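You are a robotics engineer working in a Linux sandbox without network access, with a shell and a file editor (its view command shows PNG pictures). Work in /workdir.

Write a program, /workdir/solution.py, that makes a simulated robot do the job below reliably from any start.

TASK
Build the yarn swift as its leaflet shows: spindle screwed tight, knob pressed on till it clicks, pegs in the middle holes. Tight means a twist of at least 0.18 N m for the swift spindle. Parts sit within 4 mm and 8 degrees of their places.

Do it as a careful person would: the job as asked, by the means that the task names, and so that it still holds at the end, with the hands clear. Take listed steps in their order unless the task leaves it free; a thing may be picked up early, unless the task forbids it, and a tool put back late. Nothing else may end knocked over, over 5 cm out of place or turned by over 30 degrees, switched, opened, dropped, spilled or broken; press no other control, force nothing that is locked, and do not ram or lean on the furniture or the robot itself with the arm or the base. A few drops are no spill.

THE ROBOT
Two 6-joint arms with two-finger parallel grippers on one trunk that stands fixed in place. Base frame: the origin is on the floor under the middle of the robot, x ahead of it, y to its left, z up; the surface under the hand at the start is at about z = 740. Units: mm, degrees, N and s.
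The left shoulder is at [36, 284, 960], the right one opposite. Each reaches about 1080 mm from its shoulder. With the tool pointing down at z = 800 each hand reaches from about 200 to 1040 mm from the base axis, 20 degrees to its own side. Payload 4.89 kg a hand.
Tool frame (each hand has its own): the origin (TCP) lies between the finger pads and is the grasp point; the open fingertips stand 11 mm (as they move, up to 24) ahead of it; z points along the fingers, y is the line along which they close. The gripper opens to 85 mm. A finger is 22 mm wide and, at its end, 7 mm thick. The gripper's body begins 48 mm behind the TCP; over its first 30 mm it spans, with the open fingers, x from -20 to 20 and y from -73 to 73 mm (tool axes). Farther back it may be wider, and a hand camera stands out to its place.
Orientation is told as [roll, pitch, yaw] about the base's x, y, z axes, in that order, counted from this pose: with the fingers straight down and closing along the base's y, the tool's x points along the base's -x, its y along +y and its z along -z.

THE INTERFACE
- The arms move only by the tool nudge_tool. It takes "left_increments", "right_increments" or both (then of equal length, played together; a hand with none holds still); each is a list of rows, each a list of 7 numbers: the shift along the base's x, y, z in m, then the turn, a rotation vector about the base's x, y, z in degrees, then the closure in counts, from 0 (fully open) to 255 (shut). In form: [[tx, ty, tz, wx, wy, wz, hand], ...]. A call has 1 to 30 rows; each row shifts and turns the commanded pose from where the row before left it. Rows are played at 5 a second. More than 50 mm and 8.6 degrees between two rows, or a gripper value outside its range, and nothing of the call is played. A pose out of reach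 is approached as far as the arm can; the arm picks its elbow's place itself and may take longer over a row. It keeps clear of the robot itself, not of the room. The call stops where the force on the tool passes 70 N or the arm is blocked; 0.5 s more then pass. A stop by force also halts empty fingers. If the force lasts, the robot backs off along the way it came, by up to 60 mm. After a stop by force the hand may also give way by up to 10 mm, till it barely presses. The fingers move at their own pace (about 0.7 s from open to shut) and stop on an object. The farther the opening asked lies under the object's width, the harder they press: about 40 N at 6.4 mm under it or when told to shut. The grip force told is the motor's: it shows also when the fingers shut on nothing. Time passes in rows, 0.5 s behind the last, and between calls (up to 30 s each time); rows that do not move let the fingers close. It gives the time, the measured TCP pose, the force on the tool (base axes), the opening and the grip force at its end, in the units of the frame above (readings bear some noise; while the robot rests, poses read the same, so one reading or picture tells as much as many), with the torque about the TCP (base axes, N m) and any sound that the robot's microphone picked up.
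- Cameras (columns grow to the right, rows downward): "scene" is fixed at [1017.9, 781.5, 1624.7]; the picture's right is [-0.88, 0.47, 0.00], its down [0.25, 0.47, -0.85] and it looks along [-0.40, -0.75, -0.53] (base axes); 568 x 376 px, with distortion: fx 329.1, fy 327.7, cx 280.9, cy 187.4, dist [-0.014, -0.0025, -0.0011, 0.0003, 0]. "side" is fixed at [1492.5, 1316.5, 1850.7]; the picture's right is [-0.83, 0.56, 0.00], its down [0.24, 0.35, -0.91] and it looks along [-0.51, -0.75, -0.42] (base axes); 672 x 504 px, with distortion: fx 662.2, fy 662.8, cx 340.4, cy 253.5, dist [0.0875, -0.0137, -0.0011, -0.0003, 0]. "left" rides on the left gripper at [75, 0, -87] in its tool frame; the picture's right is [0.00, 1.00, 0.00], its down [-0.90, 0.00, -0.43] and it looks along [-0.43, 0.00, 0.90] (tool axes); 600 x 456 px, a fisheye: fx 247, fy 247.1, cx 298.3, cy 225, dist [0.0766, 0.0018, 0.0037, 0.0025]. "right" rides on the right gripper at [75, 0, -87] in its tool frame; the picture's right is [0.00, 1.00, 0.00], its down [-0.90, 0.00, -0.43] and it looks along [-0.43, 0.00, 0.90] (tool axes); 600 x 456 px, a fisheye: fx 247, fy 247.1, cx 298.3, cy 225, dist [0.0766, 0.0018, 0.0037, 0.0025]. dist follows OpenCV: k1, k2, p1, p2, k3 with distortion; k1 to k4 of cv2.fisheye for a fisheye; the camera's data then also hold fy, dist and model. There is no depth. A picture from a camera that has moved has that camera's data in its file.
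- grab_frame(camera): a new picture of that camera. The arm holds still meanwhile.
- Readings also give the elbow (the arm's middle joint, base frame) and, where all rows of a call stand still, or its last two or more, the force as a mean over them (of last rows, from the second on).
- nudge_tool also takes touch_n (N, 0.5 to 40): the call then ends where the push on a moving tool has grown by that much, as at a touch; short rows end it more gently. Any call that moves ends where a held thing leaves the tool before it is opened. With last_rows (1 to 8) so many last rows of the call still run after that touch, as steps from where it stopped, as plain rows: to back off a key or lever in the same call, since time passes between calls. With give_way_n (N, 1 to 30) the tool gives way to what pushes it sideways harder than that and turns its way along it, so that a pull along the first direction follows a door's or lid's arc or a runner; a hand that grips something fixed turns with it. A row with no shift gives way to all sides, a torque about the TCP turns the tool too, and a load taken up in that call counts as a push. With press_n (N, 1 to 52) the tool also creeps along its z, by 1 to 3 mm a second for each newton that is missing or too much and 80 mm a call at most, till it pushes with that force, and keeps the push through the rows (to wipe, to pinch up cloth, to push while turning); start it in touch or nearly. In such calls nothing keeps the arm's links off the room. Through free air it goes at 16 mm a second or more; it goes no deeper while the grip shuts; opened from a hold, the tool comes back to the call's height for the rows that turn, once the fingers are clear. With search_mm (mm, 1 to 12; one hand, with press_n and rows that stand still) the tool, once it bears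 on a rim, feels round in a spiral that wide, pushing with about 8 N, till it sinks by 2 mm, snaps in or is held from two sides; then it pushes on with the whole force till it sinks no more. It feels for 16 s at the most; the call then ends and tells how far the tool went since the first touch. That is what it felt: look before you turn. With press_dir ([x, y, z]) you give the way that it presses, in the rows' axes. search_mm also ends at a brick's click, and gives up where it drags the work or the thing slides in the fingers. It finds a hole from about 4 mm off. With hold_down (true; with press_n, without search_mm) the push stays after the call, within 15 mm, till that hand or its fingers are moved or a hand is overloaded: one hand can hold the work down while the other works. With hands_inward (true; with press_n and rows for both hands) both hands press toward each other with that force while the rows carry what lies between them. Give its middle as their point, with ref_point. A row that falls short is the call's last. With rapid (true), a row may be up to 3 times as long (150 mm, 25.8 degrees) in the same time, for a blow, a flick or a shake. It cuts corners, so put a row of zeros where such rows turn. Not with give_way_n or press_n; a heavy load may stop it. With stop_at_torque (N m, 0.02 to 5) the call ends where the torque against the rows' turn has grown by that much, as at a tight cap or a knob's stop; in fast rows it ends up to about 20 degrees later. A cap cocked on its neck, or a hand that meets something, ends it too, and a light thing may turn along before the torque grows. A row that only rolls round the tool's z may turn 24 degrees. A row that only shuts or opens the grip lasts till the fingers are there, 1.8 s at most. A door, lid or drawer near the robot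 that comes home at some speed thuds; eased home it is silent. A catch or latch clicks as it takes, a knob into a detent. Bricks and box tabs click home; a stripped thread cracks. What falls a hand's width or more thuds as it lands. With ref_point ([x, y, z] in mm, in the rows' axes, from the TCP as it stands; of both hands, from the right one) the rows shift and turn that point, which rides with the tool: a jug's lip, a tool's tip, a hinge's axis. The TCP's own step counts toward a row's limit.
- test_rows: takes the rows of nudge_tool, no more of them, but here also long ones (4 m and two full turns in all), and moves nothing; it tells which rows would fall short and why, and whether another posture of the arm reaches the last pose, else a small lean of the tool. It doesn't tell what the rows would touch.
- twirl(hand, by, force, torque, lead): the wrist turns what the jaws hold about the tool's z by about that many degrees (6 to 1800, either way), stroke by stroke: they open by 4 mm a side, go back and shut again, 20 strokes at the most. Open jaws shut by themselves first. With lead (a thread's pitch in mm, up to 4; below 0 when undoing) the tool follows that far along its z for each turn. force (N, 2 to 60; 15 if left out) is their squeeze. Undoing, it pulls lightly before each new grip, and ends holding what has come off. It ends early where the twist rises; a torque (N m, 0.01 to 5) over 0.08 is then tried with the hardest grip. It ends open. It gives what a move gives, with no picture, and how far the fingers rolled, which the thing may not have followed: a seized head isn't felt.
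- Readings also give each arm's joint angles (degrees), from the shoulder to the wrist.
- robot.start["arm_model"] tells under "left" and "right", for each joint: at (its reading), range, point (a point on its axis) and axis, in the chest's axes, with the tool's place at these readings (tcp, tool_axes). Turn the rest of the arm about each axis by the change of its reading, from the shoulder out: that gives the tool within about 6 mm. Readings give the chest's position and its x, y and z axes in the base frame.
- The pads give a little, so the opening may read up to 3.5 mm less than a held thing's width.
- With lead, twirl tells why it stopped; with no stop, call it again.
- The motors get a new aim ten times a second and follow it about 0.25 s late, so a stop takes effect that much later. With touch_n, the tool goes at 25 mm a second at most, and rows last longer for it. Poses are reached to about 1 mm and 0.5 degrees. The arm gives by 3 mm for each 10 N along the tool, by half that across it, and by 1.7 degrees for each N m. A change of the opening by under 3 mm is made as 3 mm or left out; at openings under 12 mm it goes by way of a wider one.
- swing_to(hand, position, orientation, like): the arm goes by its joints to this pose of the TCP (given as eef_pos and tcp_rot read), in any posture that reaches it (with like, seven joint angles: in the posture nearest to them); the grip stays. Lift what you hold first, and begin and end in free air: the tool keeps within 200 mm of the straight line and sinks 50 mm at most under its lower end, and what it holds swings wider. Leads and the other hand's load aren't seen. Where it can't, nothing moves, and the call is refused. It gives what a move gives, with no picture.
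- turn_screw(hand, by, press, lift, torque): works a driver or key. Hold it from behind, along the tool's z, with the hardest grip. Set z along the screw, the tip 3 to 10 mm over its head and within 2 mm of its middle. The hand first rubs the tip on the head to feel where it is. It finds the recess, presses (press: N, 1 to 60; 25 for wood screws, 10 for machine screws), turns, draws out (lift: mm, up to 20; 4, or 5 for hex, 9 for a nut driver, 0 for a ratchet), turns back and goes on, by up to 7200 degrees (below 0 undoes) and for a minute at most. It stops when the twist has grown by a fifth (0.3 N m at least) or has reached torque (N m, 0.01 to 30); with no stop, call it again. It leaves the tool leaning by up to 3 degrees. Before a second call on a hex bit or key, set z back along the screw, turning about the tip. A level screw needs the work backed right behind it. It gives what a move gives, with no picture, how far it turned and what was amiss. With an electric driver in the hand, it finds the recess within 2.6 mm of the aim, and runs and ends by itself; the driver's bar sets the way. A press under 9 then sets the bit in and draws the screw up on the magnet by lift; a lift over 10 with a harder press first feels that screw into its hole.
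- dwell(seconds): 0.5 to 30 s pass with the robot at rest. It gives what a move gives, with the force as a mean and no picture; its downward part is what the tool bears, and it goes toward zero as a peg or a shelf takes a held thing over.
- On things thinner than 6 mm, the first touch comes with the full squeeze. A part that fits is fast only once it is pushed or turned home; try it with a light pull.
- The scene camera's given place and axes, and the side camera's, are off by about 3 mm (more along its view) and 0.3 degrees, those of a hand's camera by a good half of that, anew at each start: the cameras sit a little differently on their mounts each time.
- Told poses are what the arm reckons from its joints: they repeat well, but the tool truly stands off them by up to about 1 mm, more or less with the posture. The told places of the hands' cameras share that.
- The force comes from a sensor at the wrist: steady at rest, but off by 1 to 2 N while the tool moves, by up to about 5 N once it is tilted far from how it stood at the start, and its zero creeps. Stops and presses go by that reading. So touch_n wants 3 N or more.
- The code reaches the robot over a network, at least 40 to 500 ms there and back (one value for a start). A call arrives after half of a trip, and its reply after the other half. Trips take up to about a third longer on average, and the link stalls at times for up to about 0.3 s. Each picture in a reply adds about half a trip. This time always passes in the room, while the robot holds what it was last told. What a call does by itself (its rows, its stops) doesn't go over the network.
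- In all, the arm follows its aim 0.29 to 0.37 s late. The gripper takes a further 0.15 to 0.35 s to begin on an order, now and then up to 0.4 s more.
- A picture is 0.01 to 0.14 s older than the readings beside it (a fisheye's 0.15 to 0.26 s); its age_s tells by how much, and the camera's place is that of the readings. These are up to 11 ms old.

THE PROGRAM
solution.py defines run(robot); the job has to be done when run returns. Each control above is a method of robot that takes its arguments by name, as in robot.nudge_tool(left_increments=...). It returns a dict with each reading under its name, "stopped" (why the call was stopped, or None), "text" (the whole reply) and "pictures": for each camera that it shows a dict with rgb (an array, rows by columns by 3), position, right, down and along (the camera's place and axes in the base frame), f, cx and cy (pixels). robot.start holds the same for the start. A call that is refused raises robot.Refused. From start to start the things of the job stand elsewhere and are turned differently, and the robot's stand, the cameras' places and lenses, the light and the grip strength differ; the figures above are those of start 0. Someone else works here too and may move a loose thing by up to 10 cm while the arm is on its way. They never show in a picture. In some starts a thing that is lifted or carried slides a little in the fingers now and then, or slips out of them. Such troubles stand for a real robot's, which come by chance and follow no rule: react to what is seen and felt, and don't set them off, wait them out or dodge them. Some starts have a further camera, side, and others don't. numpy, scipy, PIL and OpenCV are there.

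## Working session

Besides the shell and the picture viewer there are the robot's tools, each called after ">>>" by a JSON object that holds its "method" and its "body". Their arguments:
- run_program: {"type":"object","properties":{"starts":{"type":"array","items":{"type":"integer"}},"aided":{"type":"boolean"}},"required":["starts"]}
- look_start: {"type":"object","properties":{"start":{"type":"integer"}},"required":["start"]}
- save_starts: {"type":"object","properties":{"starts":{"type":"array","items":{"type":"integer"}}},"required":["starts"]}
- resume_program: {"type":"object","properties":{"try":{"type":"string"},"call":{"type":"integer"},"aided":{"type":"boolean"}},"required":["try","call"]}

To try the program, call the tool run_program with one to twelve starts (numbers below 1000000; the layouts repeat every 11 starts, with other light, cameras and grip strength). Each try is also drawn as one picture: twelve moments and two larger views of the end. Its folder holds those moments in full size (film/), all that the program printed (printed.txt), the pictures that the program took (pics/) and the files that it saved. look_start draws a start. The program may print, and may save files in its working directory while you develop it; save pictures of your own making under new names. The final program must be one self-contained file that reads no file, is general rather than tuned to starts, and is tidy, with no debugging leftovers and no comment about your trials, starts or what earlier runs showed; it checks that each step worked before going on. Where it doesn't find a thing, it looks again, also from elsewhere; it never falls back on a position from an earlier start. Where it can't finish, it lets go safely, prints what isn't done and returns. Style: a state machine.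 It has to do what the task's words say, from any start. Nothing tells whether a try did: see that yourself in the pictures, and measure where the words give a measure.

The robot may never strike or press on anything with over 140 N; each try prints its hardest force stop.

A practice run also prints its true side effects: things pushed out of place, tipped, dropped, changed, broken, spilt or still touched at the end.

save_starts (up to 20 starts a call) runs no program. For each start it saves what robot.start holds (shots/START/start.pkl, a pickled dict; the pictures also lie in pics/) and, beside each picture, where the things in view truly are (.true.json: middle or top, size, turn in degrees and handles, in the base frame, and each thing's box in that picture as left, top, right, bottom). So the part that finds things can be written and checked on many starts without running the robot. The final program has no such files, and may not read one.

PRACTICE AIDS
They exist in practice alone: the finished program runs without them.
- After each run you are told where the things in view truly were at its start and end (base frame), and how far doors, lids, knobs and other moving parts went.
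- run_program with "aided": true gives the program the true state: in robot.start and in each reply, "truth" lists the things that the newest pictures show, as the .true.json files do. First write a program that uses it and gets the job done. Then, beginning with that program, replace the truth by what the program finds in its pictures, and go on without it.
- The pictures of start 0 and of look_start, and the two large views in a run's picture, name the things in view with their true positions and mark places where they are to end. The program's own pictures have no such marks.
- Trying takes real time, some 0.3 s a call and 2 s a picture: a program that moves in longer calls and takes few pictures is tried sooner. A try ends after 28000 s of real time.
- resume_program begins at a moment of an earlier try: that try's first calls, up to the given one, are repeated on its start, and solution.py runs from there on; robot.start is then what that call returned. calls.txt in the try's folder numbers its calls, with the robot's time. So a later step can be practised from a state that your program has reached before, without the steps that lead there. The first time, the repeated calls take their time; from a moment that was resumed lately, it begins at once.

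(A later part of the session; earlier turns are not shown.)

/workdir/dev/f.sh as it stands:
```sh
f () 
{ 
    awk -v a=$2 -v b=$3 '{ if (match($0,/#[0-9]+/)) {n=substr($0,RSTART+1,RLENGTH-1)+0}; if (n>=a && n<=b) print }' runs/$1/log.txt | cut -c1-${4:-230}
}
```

```bash
cd /workdir && . dev/f.sh; f 037_start151 535 700 250
```

```text
      #535 936.0 {'touch_n': 5} p [754.4  13.8 854.9] F [-1.8, 0.7, 1.3] M [-0.07, -0.24, 0.0] gap 29.2 | 
      high [ 0.2 -0.3  0.1]
#535 t=936.0 release roller
      swift lower foot [731.7 101.4 750. ] yaw 58.5 d [0.2 0.1 0. ] w [ 0. -0.  0.] edges 0.91  err [-1.3  0.4  0. ] yaw 0.5 ttilt 0
      swift lower arm [732.1 101.7 792.7] yaw 104.2 d [0.1 0.  0.1] w [-0.1  0.2  0. ] edges 0.81  err [-0.9  0.7  0.7] yaw 0.2 ttilt 0
      refit roller [754.7  14.  826.6] d [-0.4  0.   0.1] w [-0.7 -0.1 -0. ] shown 0.8 col 1.00 bare 0.00 edges 0.80 votes 90  err [-0.3 -0.   0.6] ttilt 0
#539 t=940.2 count_in roller
#539 t=940.2 choose roller
#539 t=940.2 examine roller
      refit roller [361.1  16.5 762.5] d [0.2 1.5 0.2] w [-0.  0. -0.] shown 1.0 col 1.00 bare 0.00 edges 0.74 votes 83  err [-0.9 -0.5  0.5] ttilt 0
      refit roller [361.1  16.5 762.5] d [ 0. -0. -0.] w [-0.  0. -0.] shown 1.0 col 1.00 bare 0.00 edges 0.74 votes 83  err [-0.9 -0.5  0.5] ttilt 0
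#543 t=946.9 plan roller
      FIT [361.1  16.5 762.5] -> [645.8  79.  826.5] width 30 spare 16 lean 0 roll 8
#543 t=946.9 pick roller
      refit roller [361.3  16.5 762.4] d [ 0.3 -0.  -0.1] w [-0. -0.  0.] shown 1.0 col 1.00 bare 0.00 edges 0.76 votes 89  err [-0.7 -0.5  0.4] ttilt 0
      refit roller [361.3  16.5 762.4] d [0. 0. 0.] w [-0. -0.  0.] shown 1.0 col 1.00 bare 0.00 edges 0.76 votes 89  err [-0.7 -0.5  0.4] ttilt 0
      #551 958.1 {'touch_n': 6} p [360.9  16.8 790.8] F [-2.4, 1.0, 0.7] M [-0.1, -0.33, -0.03] gap 45.9 | 
      refit roller [362.   16.8 762.5] d [0.7 0.2 0. ] w [ 0. -0.  0.] shown 0.9 col 0.98 bare 0.00 edges 0.73 votes 66  err [ 0.  -0.2 -0.5] ttilt 0
      gap 27.5 held [-0.2 -0.4 29.1]
#557 t=963.8 carry roller
      #558 970.5 {} p [565.1  62.6 886.2] F [-2.6, -0.2, 0.6] M [0.05, -0.36, 0.0] gap 0.0 | stopped in row 29 (left hand): the held thing left the tool; the commanded pose is now the measured one
   SETBACK #558 in carry: the hand did not get there: stopped in row 29 (left hand): the held thing left the tool; the commanded pose is now the measured one
#558 t=970.5 recover roller
#558 t=970.5 survey roller
      swift lower foot [731.2 100.8 750. ] yaw 58.5 d [-0.5 -0.6  0. ] w [-0.  0. -0.] edges 0.71  err [-1.8 -0.2  0. ] yaw 0.5 ttilt 0
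      swift lower arm [731.6 101.  792.7] yaw 104.3 d [-0.5 -0.6 -0.1] w [-0.  -0.3  0.1] edges 0.90  err [-1.4  0.   0.7] yaw 0.3 ttilt 0
      refit roller [644.8  78.8 826.5] d [0. 0. 0.] w [0. 0. 0.] shown 3.3 col 0.00 bare 0.09 edges 0.26 votes -229 BAD err [60.8 23.8 60.5] ttilt 48
      refit roller [644.8  78.8 826.5] d [0. 0. 0.] w [0. 0. 0.] shown 3.4 col 0.00 bare 0.08 edges 0.25 votes -223 BAD err [60.8 23.8 60.5] ttilt 48
      detect: missing [] clutter 818 [('leaflet', [742.0, -155.0, 741.0], 28), ('peg block', [452.0, -64.0, 754.0], 0), ('roller', [583.0, 57.0, 761.0], 68)]
#577 t=993.0 choose roller
#577 t=993.0 examine roller
      refit roller [584.8  56.9 762.1] d [ 1.5 -0.1  1. ] w [ 1.7 -2.3 -3.6] shown 0.9 col 1.00 bare 0.00 edges 0.58 votes 42  err [ 0.8  1.9 -3.9] ttilt 48
      refit roller [584.8  56.7 762.9] d [-0.  -0.2  0.8] w [ 0.5 -0.8 -0.3] shown 0.9 col 1.00 bare 0.00 edges 0.61 votes 45  err [ 0.8  1.7 -3.1] ttilt 48
#580 t=1006.1 plan roller
      SHIFT [584.8  56.7 762.9] -> [584.  -12.  754.6] width 29 spare 16 lean 25 roll 62
#580 t=1006.1 pick roller
      refit roller [585.6  57.  765.2] d [0.9 0.3 2.4] w [  8.6 -13.6  -0.9] shown 1.0 col 0.99 bare 0.00 edges 0.66 votes 78  err [ 1.6  2.  -0.8] ttilt 48
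      refit roller [585.5  57.  765.3] d [-0.1 -0.1  0.1] w [ 3.1 -5.5 -0.2] shown 1.0 col 1.00 bare 0.00 edges 0.89 votes 118  err [ 1.5  2.  -0.7] ttilt 48
#584 t=1013.6 plan roller
      FIT [585.5  57.  765.3] -> [644.8  78.8 826.5] width 30 spare 16 lean 3 roll 53
#584 t=1013.6 pick roller
      refit roller [583.7  55.8 765.9] d [-1.8 -1.1  0.6] w [-4.6  7.7  0.5] shown 1.0 col 1.00 bare 0.00 edges 0.81 votes 87  err [-0.3  0.8 -0.1] ttilt 48
      refit roller [583.7  55.8 766.1] d [-0.1 -0.1  0.2] w [-0.4  0.6  0.1] shown 1.0 col 1.00 bare 0.00 edges 0.79 votes 78  err [-0.3  0.8  0.1] ttilt 48
      #591 1023.8 {'touch_n': 6} p [598.   64.1 786.7] F [-1.7, 0.7, 1.1] M [-0.07, -0.24, 0.02] gap 45.1 | 
      refit roller [583.8  56.5 766. ] d [ 0.1  0.7 -0.2] w [ 0.5 -0.9 -0.5] shown 0.9 col 0.98 bare 0.01 edges 0.91 votes 82  err [-0.2  0.5 -0. ] ttilt 50
      gap 30.0 held [13.5  1.  23.5]
#597 t=1029.2 carry roller
#598 t=1035.5 align roller
      refit roller [644.8  79.  896.4] d [ 0.6 -0.1  0.6] w [ 0.1  0.2 -0.1] shown 0.9 col 0.94 bare 0.00 edges 0.92 votes 103  err [0.8 1.  0.4] ttilt 0
      refit roller [644.4  78.7 896.6] d [ 0.1 -0.4  0.7] w [ 0.1  0.4 -0.1] shown 0.9 col 0.94 bare 0.00 edges 0.93 votes 106  err [0.4 0.7 0.6] ttilt 0
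      refit roller [645.4  79.2 895.7] d [3.2 1.3 0.3] w [-0.9  1.6 -0. ] shown 1.0 col 0.94 bare 0.00 edges 0.79 votes 77  err [ 1.4  1.2 -0.3] ttilt 0
      refit roller [644.4  78.8 896.6] d [-1.8 -1.5 -0. ] w [-2.5  4.7 -0.1] shown 0.9 col 0.94 bare 0.00 edges 0.92 votes 104  err [0.4 0.8 0.6] ttilt 0
      refit roller [645.2  79.1 895.7] d [5.8 2.9 0.6] w [ 2.6 -4.4 -0. ] shown 1.0 col 0.93 bare 0.00 edges 0.79 votes 73  err [ 1.2  1.1 -0.3] ttilt 0
      refit roller [644.4  78.8 896.5] d [-4.4 -3.  -1.3] w [-6.  10.7 -0.2] shown 0.9 col 0.94 bare 0.00 edges 0.93 votes 106  err [0.4 0.8 0.5] ttilt 0
      refit roller [634.5  73.4 895.4] d [0. 0. 0.] w [0. 0. 0.] shown 1.0 col 0.84 bare 0.00 edges 0.29 votes -7 BAD err [-9.5 -4.6 -0.6] ttilt 0
      refit roller [652.9  84.2 900.9] d [0. 0. 0.] w [0. 0. 0.] shown 1.0 col 0.78 bare 0.00 edges 0.35 votes -16 BAD err [8.9 6.2 4.9] ttilt 0
      refit roller [629.   70.2 897.3] d [0. 0. 0.] w [0. 0. 0.] shown 1.0 col 0.59 bare 0.01 edges 0.28 votes -43 BAD err [-15.   -7.8   1.3] ttilt 0
      refit roller [656.9  86.6 905.6] d [0. 0. 0.] w [0. 0. 0.] shown 1.0 col 0.75 bare 0.00 edges 0.23 votes -39 BAD err [12.9  8.6  9.6] ttilt 0
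      refit roller [646.5  79.9 895.2] d [2.3 0.8 3.3] w [-1.9  4.1 -0.3] shown 1.0 col 0.95 bare 0.00 edges 0.75 votes 76  err [ 2.5  1.9 -0.8] ttilt 0
      refit roller [647.4  80.2 894.2] d [5.1 2.3 2.8] w [-1.3  2.1 -0. ] shown 1.0 col 0.98 bare 0.00 edges 0.70 votes 78  err [ 3.4  2.2 -1.8] ttilt 0
      refit roller [647.6  80.7 894.5] d [1.4 0.4 1.9] w [-3.3  6.7 -0.4] shown 1.0 col 0.96 bare 0.00 edges 0.68 votes 57  err [ 3.6  2.7 -1.5] ttilt 0
      refit roller [639.4  76.2 891.1] d [0. 0. 0.] w [0. 0. 0.] shown 1.0 col 0.66 bare 0.00 edges 0.40 votes -7 BAD err [-4.6 -1.8 -4.9] ttilt 0
      refit roller [645.7  79.6 895.3] d [-3.1 -2.2  1.5] w [-2.6  4.7 -0.1] shown 0.9 col 0.93 bare 0.00 edges 0.65 votes 52  err [ 1.7  1.6 -0.7] ttilt 0
      refit roller [630.4  71.7 893.2] d [-4.1 -1.6  1.8] w [ 0.1  0.8 -0.4] shown 0.9 col 0.57 bare 0.00 edges 0.46 votes 16  err [-13.6  -6.3  -2.8] ttilt 0
      refit roller [652.9  84.2 896.9] d [0. 0. 0.] w [0. 0. 0.] shown 1.0 col 0.87 bare 0.00 edges 0.11 votes -53 BAD err [8.9 6.2 0.9] ttilt 0
      refit roller [626.2  69.3 894. ] d [-2.8 -0.9  0.7] w [ 1.7 -4.4  0.8] shown 0.9 col 0.51 bare 0.00 edges 0.34 votes 35  err [-17.8  -8.7  -2. ] ttilt 0
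      refit roller [656.9  86.6 901.6] d [0. 0. 0.] w [0. 0. 0.] shown 1.0 col 0.79 bare 0.00 edges 0.11 votes -50 BAD err [12.9  8.6  5.6] ttilt 0
      refit roller [642.7  77.7 886.8] d [-1.5 -1.4 -1.1] w [-2.7  4.8 -0.1] shown 1.0 col 0.69 bare 0.00 edges 0.47 votes -2  err [-1.3 -0.3 -9.2] ttilt 0
      refit roller [641.4  77.  887.4] d [-0.8 -0.9 -0. ] w [-2.7  4.5  0. ] shown 1.0 col 0.68 bare 0.00 edges 0.49 votes 8  err [-2.6 -1.  -8.6] ttilt 0
      refit roller [646.2  80.2 888.6] d [0. 0. 0.] w [0. 0. 0.] shown 1.0 col 0.89 bare 0.00 edges 0.27 votes -11 BAD err [ 2.2  2.2 -7.4] ttilt 0
      refit roller [641.5  77.1 886.6] d [ 2.1  0.8 -0.5] w [-1.8  3.2 -0.1] shown 1.0 col 0.63 bare 0.00 edges 0.47 votes 4  err [-2.5 -0.9 -9.4] ttilt 0
      refit roller [647.4  80.7 893.1] d [-1.5 -1.1  3.2] w [ 0.2 -0.3 -0. ] shown 1.0 col 0.93 bare 0.00 edges 0.44 votes 15  err [ 3.4  2.7 -2.9] ttilt 0
      refit roller [634.5  73.4 887.4] d [0. 0. 0.] w [0. 0. 0.] shown 1.0 col 0.53 bare 0.01 edges 0.40 votes -4 BAD err [-9.5 -4.6 -8.6] ttilt 0
      refit roller [646.1  79.8 893.9] d [-6.9 -4.4  1. ] w [-2.   3.6 -0. ] shown 0.9 col 0.90 bare 0.00 edges 0.47 votes 8  err [ 2.1  1.8 -2.1] ttilt 0
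      refit roller [629.   70.2 889.3] d [0. 0. 0.] w [0. 0. 0.] shown 0.9 col 0.47 bare 0.08 edges 0.30 votes 17 BAD err [-15.   -7.8  -6.7] ttilt 0
      refit roller [656.9  86.6 897.6] d [0. 0. 0.] w [0. 0. 0.] shown 1.0 col 0.87 bare 0.00 edges 0.23 votes -47 BAD err [12.9  8.6  1.6] ttilt 0
      swift lower foot [731.2 100.8 750. ] yaw 58.5 d [0. 0. 0.] w [0. 0. 0.] edges 0.00 BAD err [ 13.2 -17.2 -56. ] yaw -20.5 ttilt 38
      swift lower arm [731.6 101.  792.7] yaw 104.3 d [0. 0. 0.] w [0. 0. 0.] edges 0.03 BAD err [ -9.4 -29.  -46.3] yaw -13.7 ttilt 38
   SETBACK #600 in align: the swift is not seen where it stood
#600 t=1036.5 recover roller
#600 t=1036.5 carry roller
#601 t=1044.0 align roller
      refit roller [582.5  56.6 835.3] d [-0.6  0.   0.1] w [-0.1  0.2 -0.1] shown 0.9 col 0.95 bare 0.00 edges 0.80 votes 81  err [0.5 0.6 0.3] ttilt 52
#603 t=1045.0 lower roller
      #606 1052.6 {'touch_n': 5} p [598.9  64.1 786.7] F [-2.4, 1.2, 1.4] M [-0.15, -0.36, 0.04] gap 29.2 | stopped in row 21 (left hand): the force on the tool changed by as much as was asked; the commanded pose now l
      high [ 0.9  0.1 -0.7]
#606 t=1052.6 release roller
      refit roller [585.1  56.8 763.8] d [ 1.3  0.3 -2.2] w [-0.8  1.4 -1. ] shown 0.9 col 0.99 bare 0.00 edges 0.73 votes 74  err [ 0.1  0.8 -1.2] ttilt 55
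#610 t=1056.9 choose roller
#610 t=1056.9 examine roller
      refit roller [584.9  56.4 765.4] d [-0.2 -0.5  1.6] w [-3.5  6.2  0.8] shown 0.9 col 0.99 bare 0.00 edges 0.81 votes 75  err [-0.1  0.4  0.4] ttilt 55
      refit roller [585.   56.5 764.2] d [ 0.2  0.1 -1.2] w [-0.1  0.2 -0.2] shown 0.9 col 0.99 bare 0.00 edges 0.75 votes 73  err [ 0.   0.5 -0.8] ttilt 55
#614 t=1062.2 plan roller
      SHIFT [585.   56.5 764.2] -> [584.  -12.  754.6] width 29 spare 16 lean 25 roll -120
#614 t=1062.2 pick roller
      refit roller [585.9  56.9 765.6] d [0.8 0.4 1.3] w [-1.8  3.3 -1. ] shown 0.7 col 0.91 bare 0.00 edges 0.87 votes 64  err [0.9 0.9 0.6] ttilt 55
      refit roller [585.8  56.8 765.3] d [-0.  -0.  -0.3] w [-0.1  0.1  0. ] shown 0.7 col 0.91 bare 0.00 edges 0.87 votes 64  err [0.8 0.8 0.3] ttilt 55
      #623 1079.9 {'touch_n': 6} p [566.3  46.3 771.9] F [-2.3, 0.7, 0.7] M [-0.06, -0.27, -0.1] gap 45.1 | 
      refit roller [586.2  58.7 763.3] d [ 0.3  1.9 -2. ] w [-2.1  3.7  5.3] shown 0.6 col 0.88 bare 0.00 edges 0.59 votes 20  err [ 1.2  1.7 -2.7] ttilt 49
      gap 28.1 held [18.7 -1.2 16.6]
#627 t=1083.6 carry roller
#628 t=1088.0 align roller
      refit roller [584.1 -12.  766.5] d [0. 0. 0.] w [0. 0. 0.] shown 1.0 col 0.99 bare 0.00 edges 0.23 votes -56 BAD err [ 0.1  1.  -2.5] ttilt 72
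      refit roller [584.1 -12.  766.5] d [0. 0. 0.] w [0. 0. 0.] shown 1.0 col 0.99 bare 0.00 edges 0.29 votes -32 BAD err [ 0.1  1.  -2.5] ttilt 72
      refit roller [585.3 -11.3 768.1] d [0. 0. 0.] w [0. 0. 0.] shown 0.9 col 0.96 bare 0.03 edges 0.34 votes -39 BAD err [ 1.3  1.7 -0.9] ttilt 72
      refit roller [582.7 -12.7 764.9] d [0. 0. 0.] w [0. 0. 0.] shown 1.0 col 0.99 bare 0.00 edges 0.32 votes -38 BAD err [-1.3  0.3 -4.1] ttilt 72
      refit roller [586.8 -10.5 770.7] d [0. 0. 0.] w [0. 0. 0.] shown 0.9 col 0.95 bare 0.04 edges 0.29 votes -41 BAD err [2.8 2.5 1.7] ttilt 72
      refit roller [580.6 -13.8 763. ] d [0. 0. 0.] w [0. 0. 0.] shown 1.0 col 0.99 bare 0.00 edges 0.29 votes -48 BAD err [-3.4 -0.8 -6. ] ttilt 72
      refit roller [588.7  -9.4 775.5] d [0. 0. 0.] w [0. 0. 0.] shown 0.9 col 0.89 bare 0.10 edges 0.31 votes -32 BAD err [4.7 3.6 6.5] ttilt 72
      refit roller [576.6 -15.8 760.4] d [0. 0. 0.] w [0. 0. 0.] shown 1.0 col 0.97 bare 0.00 edges 0.27 votes -19 BAD err [-7.4 -2.8 -8.6] ttilt 72
      refit roller [589.6  -8.7 781.4] d [0. 0. 0.] w [0. 0. 0.] shown 0.9 col 0.93 bare 0.06 edges 0.28 votes -33 BAD err [ 5.6  4.3 12.4] ttilt 72
      refit roller [571.3 -18.3 758.6] d [0. 0. 0.] w [0. 0. 0.] shown 1.0 col 0.94 bare 0.04 edges 0.22 votes -23 BAD err [-12.7  -5.3 -10.4] ttilt 72
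      refit roller [584.1 -12.  762.5] d [0. 0. 0.] w [0. 0. 0.] shown 1.0 col 0.99 bare 0.00 edges 0.26 votes -44 BAD err [ 0.1  1.  -6.5] ttilt 72
      refit roller [585.3 -11.3 764.1] d [0. 0. 0.] w [0. 0. 0.] shown 0.9 col 0.97 bare 0.02 edges 0.35 votes -35 BAD err [ 1.3  1.7 -4.9] ttilt 72
      refit roller [582.7 -12.7 760.9] d [0. 0. 0.] w [0. 0. 0.] shown 1.0 col 0.98 bare 0.00 edges 0.26 votes -50 BAD err [-1.3  0.3 -8.1] ttilt 72
      refit roller [586.8 -10.5 766.7] d [0. 0. 0.] w [0. 0. 0.] shown 0.9 col 0.96 bare 0.03 edges 0.32 votes -39 BAD err [ 2.8  2.5 -2.3] ttilt 72
      refit roller [580.6 -13.8 759. ] d [0. 0. 0.] w [0. 0. 0.] shown 1.0 col 0.98 bare 0.00 edges 0.22 votes -63 BAD err [ -3.4  -0.8 -10. ] ttilt 72
      refit roller [588.7  -9.4 771.5] d [0. 0. 0.] w [0. 0. 0.] shown 1.0 col 0.95 bare 0.04 edges 0.38 votes -21 BAD err [4.7 3.6 2.5] ttilt 72
      refit roller [576.6 -15.8 756.4] d [0. 0. 0.] w [0. 0. 0.] shown 1.0 col 0.97 bare 0.00 edges 0.27 votes -13 BAD err [ -7.4  -2.8 -12.6] ttilt 72
      refit roller [589.6  -8.7 777.4] d [0. 0. 0.] w [0. 0. 0.] shown 0.9 col 0.90 bare 0.09 edges 0.21 votes -50 BAD err [5.6 4.3 8.4] ttilt 72
      refit roller [571.3 -18.3 754.6] d [0. 0. 0.] w [0. 0. 0.] shown 1.0 col 0.95 bare 0.03 edges 0.24 votes -23 BAD err [-12.7  -5.3 -14.4] ttilt 72
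      refit roller [584.1 -12.  758.5] d [0. 0. 0.] w [0. 0. 0.] shown 1.0 col 0.97 bare 0.01 edges 0.19 votes -74 BAD err [  0.1   1.  -10.5] ttilt 72
      refit roller [585.3 -11.3 760.1] d [0. 0. 0.] w [0. 0. 0.] shown 1.0 col 0.88 bare 0.10 edges 0.14 votes -64 BAD err [ 1.3  1.7 -8.9] ttilt 72
      refit roller [582.7 -12.7 756.9] d [0. 0. 0.] w [0. 0. 0.] shown 1.0 col 0.97 bare 0.02 edges 0.14 votes -37 BAD err [ -1.3   0.3 -12.1] ttilt 72
      refit roller [586.8 -10.5 762.7] d [0. 0. 0.] w [0. 0. 0.] shown 1.0 col 0.91 bare 0.07 edges 0.17 votes -63 BAD err [ 2.8  2.5 -6.3] ttilt 72
      refit roller [580.6 -13.8 755. ] d [0. 0. 0.] w [0. 0. 0.] shown 1.0 col 0.97 bare 0.02 edges 0.16 votes -28 BAD err [ -3.4  -0.8 -14. ] ttilt 72
      refit roller [588.7  -9.4 767.5] d [0. 0. 0.] w [0. 0. 0.] shown 1.0 col 0.93 bare 0.06 edges 0.30 votes -37 BAD err [ 4.7  3.6 -1.5] ttilt 72
      refit roller [576.6 -15.8 752.4] d [0. 0. 0.] w [0. 0. 0.] shown 1.0 col 0.97 bare 0.00 edges 0.18 votes -25 BAD err [ -7.4  -2.8 -16.6] ttilt 72
      refit roller [589.6  -8.7 773.4] d [0. 0. 0.] w [0. 0. 0.] shown 1.0 col 0.91 bare 0.08 edges 0.25 votes -45 BAD err [5.6 4.3 4.4] ttilt 72
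      refit roller [571.3 -18.3 750.6] d [0. 0. 0.] w [0. 0. 0.] shown 1.0 col 0.95 bare 0.03 edges 0.19 votes -45 BAD err [-12.7  -5.3 -18.4] ttilt 72
   SETBACK #630 in align: the roller is not seen in the jaws
#630 t=1089.0 recover roller
#630 t=1089.0 carry roller
#631 t=1094.6 align roller
      refit roller [586.3  58.9 775.8] d [0. 0. 0.] w [0. 0. 0.] shown 0.6 col 0.98 bare 0.00 edges 0.19 votes -21 BAD err [ 4.3  3.9 -6.2] ttilt 35
      refit roller [586.3  58.9 775.8] d [0. 0. 0.] w [0. 0. 0.] shown 0.6 col 0.98 bare 0.00 edges 0.12 votes -21 BAD err [ 4.3  3.9 -6.2] ttilt 35
      refit roller [586.9  59.2 777.9] d [0. 0. 0.] w [0. 0. 0.] shown 0.6 col 0.97 bare 0.01 edges 0.16 votes -18 BAD err [ 4.9  4.2 -4.1] ttilt 35
      refit roller [585.6  58.5 773.8] d [0. 0. 0.] w [0. 0. 0.] shown 0.6 col 0.98 bare 0.00 edges 0.15 votes -18 BAD err [ 3.6  3.5 -8.2] ttilt 35
      refit roller [587.4  59.5 780.9] d [0. 0. 0.] w [0. 0. 0.] shown 0.7 col 0.97 bare 0.01 edges 0.18 votes -18 BAD err [ 5.4  4.5 -1.1] ttilt 35
      refit roller [584.3  57.7 771.1] d [0. 0. 0.] w [0. 0. 0.] shown 0.6 col 0.98 bare 0.00 edges 0.15 votes -18 BAD err [  2.3   2.7 -10.9] ttilt 35
      refit roller [587.6  59.6 786.1] d [0. 0. 0.] w [0. 0. 0.] shown 0.7 col 0.94 bare 0.04 edges 0.17 votes -36 BAD err [5.6 4.6 4.1] ttilt 35
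      refit roller [581.5  56.2 767. ] d [0. 0. 0.] w [0. 0. 0.] shown 0.7 col 0.97 bare 0.01 edges 0.10 votes -17 BAD err [ -0.5   1.2 -15. ] ttilt 35
      refit roller [586.5  59.1 792.1] d [0. 0. 0.] w [0. 0. 0.] shown 0.8 col 0.84 bare 0.08 edges 0.16 votes -39 BAD err [ 4.5  4.1 10.1] ttilt 35
      refit roller [577.4  53.9 763.1] d [0. 0. 0.] w [0. 0. 0.] shown 0.8 col 0.94 bare 0.04 edges 0.19 votes -20 BAD err [ -4.6  -1.1 -18.9] ttilt 35
      refit roller [586.3  58.9 771.8] d [0. 0. 0.] w [0. 0. 0.] shown 0.7 col 0.98 bare 0.00 edges 0.15 votes -19 BAD err [  4.3   3.9 -10.2] ttilt 35
      refit roller [586.9  59.2 773.9] d [0. 0. 0.] w [0. 0. 0.] shown 0.6 col 0.97 bare 0.01 edges 0.20 votes -16 BAD err [ 4.9  4.2 -8.1] ttilt 35
      refit roller [585.6  58.5 769.8] d [0. 0. 0.] w [0. 0. 0.] shown 0.7 col 0.98 bare 0.00 edges 0.12 votes -19 BAD err [  3.6   3.5 -12.2] ttilt 35
      refit roller [587.4  59.5 776.9] d [0. 0. 0.] w [0. 0. 0.] shown 0.7 col 0.98 bare 0.00 edges 0.20 votes -15 BAD err [ 5.4  4.5 -5.1] ttilt 35
      refit roller [584.3  57.7 767.1] d [0. 0. 0.] w [0. 0. 0.] shown 0.6 col 0.98 bare 0.00 edges 0.05 votes -26 BAD err [  2.3   2.7 -14.9] ttilt 35
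      refit roller [587.6  59.6 782.1] d [0. 0. 0.] w [0. 0. 0.] shown 0.7 col 0.96 bare 0.02 edges 0.14 votes -41 BAD err [5.6 4.6 0.1] ttilt 35
      refit roller [581.5  56.2 763. ] d [0. 0. 0.] w [0. 0. 0.] shown 0.7 col 0.97 bare 0.01 edges 0.11 votes -23 BAD err [ -0.5   1.2 -19. ] ttilt 35
      refit roller [586.5  59.1 788.1] d [0. 0. 0.] w [0. 0. 0.] shown 0.8 col 0.84 bare 0.08 edges 0.22 votes -38 BAD err [4.5 4.1 6.1] ttilt 35
      refit roller [577.4  53.9 759.1] d [0. 0. 0.] w [0. 0. 0.] shown 0.9 col 0.95 bare 0.02 edges 0.21 votes -19 BAD err [ -4.6  -1.1 -22.9] ttilt 35
      refit roller [586.3  58.9 767.8] d [0. 0. 0.] w [0. 0. 0.] shown 0.7 col 0.99 bare 0.00 edges 0.11 votes -16 BAD err [  4.3   3.9 -14.2] ttilt 35
      refit roller [586.9  59.2 769.9] d [0. 0. 0.] w [0. 0. 0.] shown 0.6 col 0.99 bare 0.00 edges 0.09 votes -31 BAD err [  4.9   4.2 -12.1] ttilt 35
      refit roller [585.6  58.5 765.8] d [0. 0. 0.] w [0. 0. 0.] shown 0.7 col 0.99 bare 0.00 edges 0.18 votes -22 BAD err [  3.6   3.5 -16.2] ttilt 35
      refit roller [587.4  59.5 772.9] d [0. 0. 0.] w [0. 0. 0.] shown 0.6 col 0.99 bare 0.00 edges 0.07 votes -33 BAD err [ 5.4  4.5 -9.1] ttilt 35
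      refit roller [584.3  57.7 763.1] d [0. 0. 0.] w [0. 0. 0.] shown 0.8 col 0.98 bare 0.00 edges 0.05 votes -29 BAD err [  2.3   2.7 -18.9] ttilt 35
      refit roller [587.6  59.6 778.1] d [0. 0. 0.] w [0. 0. 0.] shown 0.8 col 0.97 bare 0.01 edges 0.09 votes -45 BAD err [ 5.6  4.6 -3.9] ttilt 35
      refit roller [581.5  56.2 759. ] d [0. 0. 0.] w [0. 0. 0.] shown 0.8 col 0.97 bare 0.00 edges 0.19 votes -22 BAD err [ -0.5   1.2 -23. ] ttilt 35
      refit roller [586.5  59.1 784.1] d [0. 0. 0.] w [0. 0. 0.] shown 0.8 col 0.97 bare 0.01 edges 0.09 votes -41 BAD err [4.5 4.1 2.1] ttilt 35
      refit roller [577.4  53.9 755.1] d [0. 0. 0.] w [0. 0. 0.] shown 0.9 col 0.95 bare 0.02 edges 0.23 votes -18 BAD err [ -4.6  -1.1 -26.9] ttilt 35
   SETBACK #633 in align: the roller is not seen in the jaws
#633 t=1095.6 recover roller
      #634 1098.2 {'touch_n': 5} p [565.9  46.3 767.4] F [-3.1, 0.7, 2.0] M [0.08, -0.38, -0.08] gap 27.5 | 
#636 t=1101.3 survey roller
      swift lower foot [731.2 100.8 750. ] yaw 58.5 d [0. 0. 0.] w [0. 0. 0.] edges 0.18 BAD err [  7.2 -31.2   0. ] yaw -16.5 ttilt 0
      swift lower arm [731.6 101.  792.7] yaw 104.3 d [0. 0. 0.] w [0. 0. 0.] edges 0.13 BAD err [  7.6 -31.    0.7] yaw -20.7 ttilt 0
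      swift lower foot [722.8 131.5 750. ] yaw 165.5 d [-3.2 -0.5  0. ] w [-0.   0.   0.5] edges 0.81  err [-1.2 -0.5  0. ] yaw -89.5 ttilt 0
      swift lower arm [722.1 131.7 792.6] yaw -145.3 d [-3.6 -0.5 -0.1] w [-0.5  2.1  3.8] edges 0.90  err [-1.9 -0.3 -0.4] yaw -0.3 ttilt 178
      refit peg [773.2  58.  800. ] d [0. 0. 0.] w [0. 0. 0.] shown 3.3 col 0.15 bare 0.00 edges 0.39 votes -62 BAD err [-1.7  0.1  0.5] ttilt 0
      refit roller [649.3  81.9 826.5] d [0. 0. 0.] w [0. 0. 0.] shown 2.5 col 0.00 bare 0.05 edges 0.22 votes -140 BAD err [79.3 33.9 64.5] ttilt 0
      refit peg [773.2  58.  800. ] d [0. 0. 0.] w [0. 0. 0.] shown 3.3 col 0.15 bare 0.00 edges 0.40 votes -60 BAD err [-1.7  0.1  0.5] ttilt 0
      refit peg [773.2  58.  800. ] d [0. 0. 0.] w [0. 0. 0.] shown 3.3 col 0.16 bare 0.00 edges 0.40 votes -56 BAD err [-1.8  0.1  0.5] ttilt 0
      detect: missing [] clutter 1026 [('leaflet', [742.0, -156.0, 741.0], 28), ('peg block', [452.0, -65.0, 753.0], 0), ('roller', [568.0, 48.0, 763.0], 0), ('peg', [656.0, -41.0, 751.0], 92), ('roller', [774.0, 58.0, 826.0], 0)]
#655 t=1126.0 choose roller
#655 t=1126.0 examine roller
      refit roller [774.3  58.  826.6] d [0.4 0.1 0.5] w [-0.2 -0.1 -0. ] shown 1.0 col 0.81 bare 0.00 edges 0.82 votes 85  err [-0.7  0.   0.6] ttilt 0
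      refit roller [774.1  58.  827. ] d [-0.1  0.   0.4] w [-0.1 -0.1 -0. ] shown 1.0 col 0.81 bare 0.00 edges 0.82 votes 81  err [-0.9  0.   1. ] ttilt 0
#658 t=1158.7 plan roller
      SHIFT [774.1  58.  827. ] -> [728.  -36.  762.5] width 30 spare 16 lean 0 roll 2
#658 t=1158.7 pick roller
      refit roller [774.3  58.1 827.1] d [0.1 0.  0. ] w [-0.1 -0.5  0. ] shown 1.0 col 0.87 bare 0.00 edges 0.75 votes 87  err [-0.7  0.1  1.1] ttilt 0
      refit roller [774.2  58.1 827.2] d [-0.1  0.   0.1] w [-0.  -0.1 -0. ] shown 1.0 col 0.87 bare 0.00 edges 0.75 votes 85  err [-0.8  0.1  1.2] ttilt 0
      #666 1170.5 {'touch_n': 6} p [773.7  58.3 855.2] F [-1.8, 0.6, 0.4] M [-0.06, -0.25, -0.01] gap 45.1 | 
      refit roller [774.3  58.  827. ] d [ 0.  -0.1 -0.1] w [ 0.5 -0.2  0. ] shown 0.9 col 0.87 bare 0.00 edges 0.78 votes 83  err [-0.7  0.   1. ] ttilt 0
      gap 27.5 held [-0.3 -0.  29.4]
#671 t=1175.2 carry roller
      #672 1179.6 {} p [731.9 -31.1 821.8] F [-0.6, 16.5, 31.8] M [1.01, -0.56, -0.26] gap 27.5 | heard: pop
   SETBACK #673 in carry: the hand did not get there: out of reach
#673 t=1180.8 recover roller
#673 t=1180.8 carry roller
#675 t=1186.3 align roller
      refit roller [773.6  58.1 895.6] d [0. 0. 0.] w [0. 0. 0.] shown 0.9 col 1.00 bare 0.00 edges 0.22 votes -58 BAD err [  5.6  -0.9 -22.4] ttilt 13
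      refit roller [773.6  58.1 895.6] d [0. 0. 0.] w [0. 0. 0.] shown 0.9 col 1.00 bare 0.00 edges 0.21 votes -59 BAD err [  5.6  -0.9 -22.4] ttilt 13
      refit roller [771.2  58.7 895.7] d [0. 0. 0.] w [0. 0. 0.] shown 0.9 col 1.00 bare 0.00 edges 0.20 votes -63 BAD err [  3.2  -0.3 -22.3] ttilt 13
      refit roller [776.1  57.4 895.8] d [0. 0. 0.] w [0. 0. 0.] shown 0.9 col 1.00 bare 0.00 edges 0.21 votes -60 BAD err [  8.1  -1.6 -22.2] ttilt 13
      refit roller [767.7  59.6 896.2] d [0. 0. 0.] w [0. 0. 0.] shown 0.9 col 0.84 bare 0.15 edges 0.16 votes -72 BAD err [ -0.3   0.6 -21.8] ttilt 13
      refit roller [779.5  56.5 896.4] d [0. 0. 0.] w [0. 0. 0.] shown 0.9 col 1.00 bare 0.00 edges 0.28 votes -27 BAD err [ 11.5  -2.5 -21.6] ttilt 13
      refit roller [762.1  61.2 897.9] d [0. 0. 0.] w [0. 0. 0.] shown 0.9 col 0.73 bare 0.26 edges 0.15 votes -76 BAD err [ -5.9   2.2 -20.1] ttilt 13
      refit roller [785.1  55.  898.4] d [0. 0. 0.] w [0. 0. 0.] shown 0.9 col 0.99 bare 0.00 edges 0.28 votes -37 BAD err [ 17.1  -4.  -19.6] ttilt 13
      refit roller [756.1  62.8 901.5] d [0. 0. 0.] w [0. 0. 0.] shown 0.9 col 0.57 bare 0.42 edges 0.17 votes -65 BAD err [-11.9   3.8 -16.5] ttilt 13
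      refit roller [791.   53.4 902.2] d [0. 0. 0.] w [0. 0. 0.] shown 1.0 col 0.98 bare 0.00 edges 0.18 votes -25 BAD err [ 23.   -5.6 -15.8] ttilt 13
      refit roller [773.6  58.1 891.6] d [0. 0. 0.] w [0. 0. 0.] shown 0.9 col 1.00 bare 0.00 edges 0.24 votes -51 BAD err [  5.6  -0.9 -26.4] ttilt 13
      refit roller [771.2  58.7 891.7] d [0. 0. 0.] w [0. 0. 0.] shown 0.9 col 0.96 bare 0.03 edges 0.15 votes -73 BAD err [  3.2  -0.3 -26.3] ttilt 13
      refit roller [776.1  57.4 891.8] d [0. 0. 0.] w [0. 0. 0.] shown 0.9 col 1.00 bare 0.00 edges 0.22 votes -54 BAD err [  8.1  -1.6 -26.2] ttilt 13
      refit roller [767.7  59.6 892.2] d [0. 0. 0.] w [0. 0. 0.] shown 0.9 col 0.85 bare 0.14 edges 0.15 votes -79 BAD err [ -0.3   0.6 -25.8] ttilt 13
      refit roller [779.5  56.5 892.4] d [0. 0. 0.] w [0. 0. 0.] shown 0.9 col 1.00 bare 0.00 edges 0.30 votes -28 BAD err [ 11.5  -2.5 -25.6] ttilt 13
      refit roller [762.1  61.2 893.9] d [0. 0. 0.] w [0. 0. 0.] shown 0.9 col 0.63 bare 0.36 edges 0.17 votes -72 BAD err [ -5.9   2.2 -24.1] ttilt 13
      refit roller [785.1  55.  894.4] d [0. 0. 0.] w [0. 0. 0.] shown 0.9 col 1.00 bare 0.00 edges 0.28 votes -32 BAD err [ 17.1  -4.  -23.6] ttilt 13
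      refit roller [756.1  62.8 897.5] d [0. 0. 0.] w [0. 0. 0.] shown 0.9 col 0.54 bare 0.44 edges 0.18 votes -72 BAD err [-11.9   3.8 -20.5] ttilt 13
      refit roller [791.   53.4 898.2] d [0. 0. 0.] w [0. 0. 0.] shown 1.0 col 0.99 bare 0.00 edges 0.24 votes -21 BAD err [ 23.   -5.6 -19.8] ttilt 13
      refit roller [773.6  58.1 887.6] d [0. 0. 0.] w [0. 0. 0.] shown 1.0 col 1.00 bare 0.00 edges 0.22 votes -52 BAD err [  5.6  -0.9 -30.4] ttilt 13
      refit roller [771.2  58.7 887.7] d [0. 0. 0.] w [0. 0. 0.] shown 1.0 col 0.94 bare 0.05 edges 0.14 votes -80 BAD err [  3.2  -0.3 -30.3] ttilt 13
      refit roller [776.1  57.4 887.8] d [0. 0. 0.] w [0. 0. 0.] shown 1.0 col 1.00 bare 0.00 edges 0.20 votes -54 BAD err [  8.1  -1.6 -30.2] ttilt 13
      refit roller [767.7  59.6 888.2] d [0. 0. 0.] w [0. 0. 0.] shown 1.0 col 0.78 bare 0.21 edges 0.12 votes -84 BAD err [ -0.3   0.6 -29.8] ttilt 13
      refit roller [779.5  56.5 888.4] d [0. 0. 0.] w [0. 0. 0.] shown 1.0 col 1.00 bare 0.00 edges 0.20 votes -54 BAD err [ 11.5  -2.5 -29.6] ttilt 13
      refit roller [762.1  61.2 889.9] d [0. 0. 0.] w [0. 0. 0.] shown 0.9 col 0.60 bare 0.38 edges 0.13 votes -82 BAD err [ -5.9   2.2 -28.1] ttilt 13
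      refit roller [785.1  55.  890.4] d [0. 0. 0.] w [0. 0. 0.] shown 1.0 col 1.00 bare 0.00 edges 0.25 votes -42 BAD err [ 17.1  -4.  -27.6] ttilt 13
      refit roller [756.1  62.8 893.5] d [0. 0. 0.] w [0. 0. 0.] shown 0.9 col 0.54 bare 0.44 edges 0.18 votes -70 BAD err [-11.9   3.8 -24.5] ttilt 13
      refit roller [791.   53.4 894.2] d [0. 0. 0.] w [0. 0. 0.] shown 1.0 col 1.00 bare 0.00 edges 0.10 votes -39 BAD err [ 23.   -5.6 -23.8] ttilt 13
   SETBACK #677 in align: the roller is not seen in the jaws
#677 t=1187.2 recover roller
      #678 1194.3 {'touch_n': 5} p [773.9  57.7 822.9] F [-2.7, 0.1, 1.3] M [-0.02, -0.37, -0.01] gap 28.4 | stopped in row 28 (left hand): the force on the tool changed by as much as was asked; the commanded pose now l
#680 t=1197.3 survey roller
      swift lower foot [722.8 131.5 750. ] yaw 165.5 d [0. 0. 0.] w [0. 0. 0.] edges 0.08 BAD err [-18.2  -3.5   0. ] yaw -85.5 ttilt 0
      swift lower arm [722.1 131.7 792.6] yaw -145.3 d [0. 0. 0.] w [0. 0. 0.] edges 0.11 BAD err [-18.9  -4.3   0.6] yaw 33.7 ttilt 180
      swift lower foot [739.6 135.3 749.8] yaw 161.6 d [-2.4 -0.7 -0.2] w [-0.  -0.  -0.4] edges 0.80  err [-1.4  0.3 -0.2] yaw -89.4 ttilt 0
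      swift lower arm [739.2 135.8 792.2] yaw -179.0 d [-2.1 -0.4 -0.3] w [ -0.   -1.9 -30.2] edges 0.82  err [-1.8 -0.2  0.2] yaw -0.0 ttilt 180
      refit peg [649.2 134.2 800. ] d [0. 0. 0.] w [0. 0. 0.] shown 2.8 col 0.55 bare 0.09 edges 0.21 votes -164 BAD err [-91.7  88.2  -0.5] ttilt 0
      refit roller [829.9 137.6 826.5] d [0. 0. 0.] w [0. 0. 0.] shown 3.5 col 0.58 bare 0.08 edges 0.34 votes -151 BAD err [ 7.9 -9.4 -7.5] ttilt 19
      refit peg [649.2 134.2 800. ] d [0. 0. 0.] w [0. 0. 0.] shown 2.8 col 0.53 bare 0.08 edges 0.22 votes -155 BAD err [-91.7  88.3  -0.5] ttilt 0
      refit peg [649.2 134.2 800. ] d [0. 0. 0.] w [0. 0. 0.] shown 2.8 col 0.53 bare 0.08 edges 0.23 votes -148 BAD err [-91.9  88.3  -0.5] ttilt 0
      refit peg [739.9  45.4 799.9] d [ 0.3 -0.4 -0.1] w [-0.8  0.3 -0. ] shown 3.0 col 0.74 bare 0.00 edges 0.61 votes 154  err [-0.9 -0.3 -0.6] ttilt 0
      detect: missing ['roller'] clutter 972 [('leaflet', [742.0, -157.0, 741.0], 28), ('peg block', [452.0, -65.0, 753.0], 0), ('peg', [656.0, -41.0, 750.0], 93), ('roller', [568.0, 48.0, 762.0], 0), ('roller', [767.0, 15.0, 754.0], 89)]
#699 t=1219.4 look_closer roller
      swift lower foot [740.  135.5 750.1] yaw 161.7 d [0.4 0.2 0.3] w [0.  0.  0.1] edges 0.76  err [-1.   0.5  0.1] yaw -89.3 ttilt 0
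      swift lower arm [739.4 135.8 792.7] yaw -179.1 d [ 0.2 -0.   0.5] w [ 0.1 -0.1 -0.1] edges 0.78  err [-1.6 -0.2  0.7] yaw -0.1 ttilt 180
      refit peg [829.4 137.1 800. ] d [0. 0. 0.] w [0. 0. 0.] shown 7.1 col 0.05 bare 0.14 edges 0.32 votes -271 BAD err [ 6.5 -8.9 -8.5] ttilt 19
      refit peg [829.4 137.1 800. ] d [0. 0. 0.] w [0. 0. 0.] shown 7.1 col 0.04 bare 0.14 edges 0.32 votes -274 BAD err [ 6.5 -8.8 -8.5] ttilt 19
      refit peg [829.4 137.1 800. ] d [0. 0. 0.] w [0. 0. 0.] shown 7.1 col 0.05 bare 0.14 edges 0.31 votes -274 BAD err [ 6.3 -8.8 -8.5] ttilt 19
      refit peg [649.4 134.4 800. ] d [0. 0. 0.] w [0. 0. 0.] shown 5.2 col 0.53 bare 0.14 edges 0.23 votes -267 BAD err [-91.5  88.4  -0.5] ttilt 0
      refit peg [649.4 134.4 800. ] d [0. 0. 0.] w [0. 0. 0.] shown 5.2 col 0.52 bare 0.14 edges 0.23 votes -271 BAD err [-91.7  88.5  -0.5] ttilt 0
      detect: missing ['peg', 'roller'] clutter 866 [('leaflet', [741.0, -157.0, 741.0], 28), ('peg block', [452.0, -65.0, 754.0], 0), ('peg', [657.0, -41.0, 750.0], 93), ('roller', [568.0, 48.0, 763.0], 0), ('roller', [767.0, 15.0, 754.0], 90)]
```

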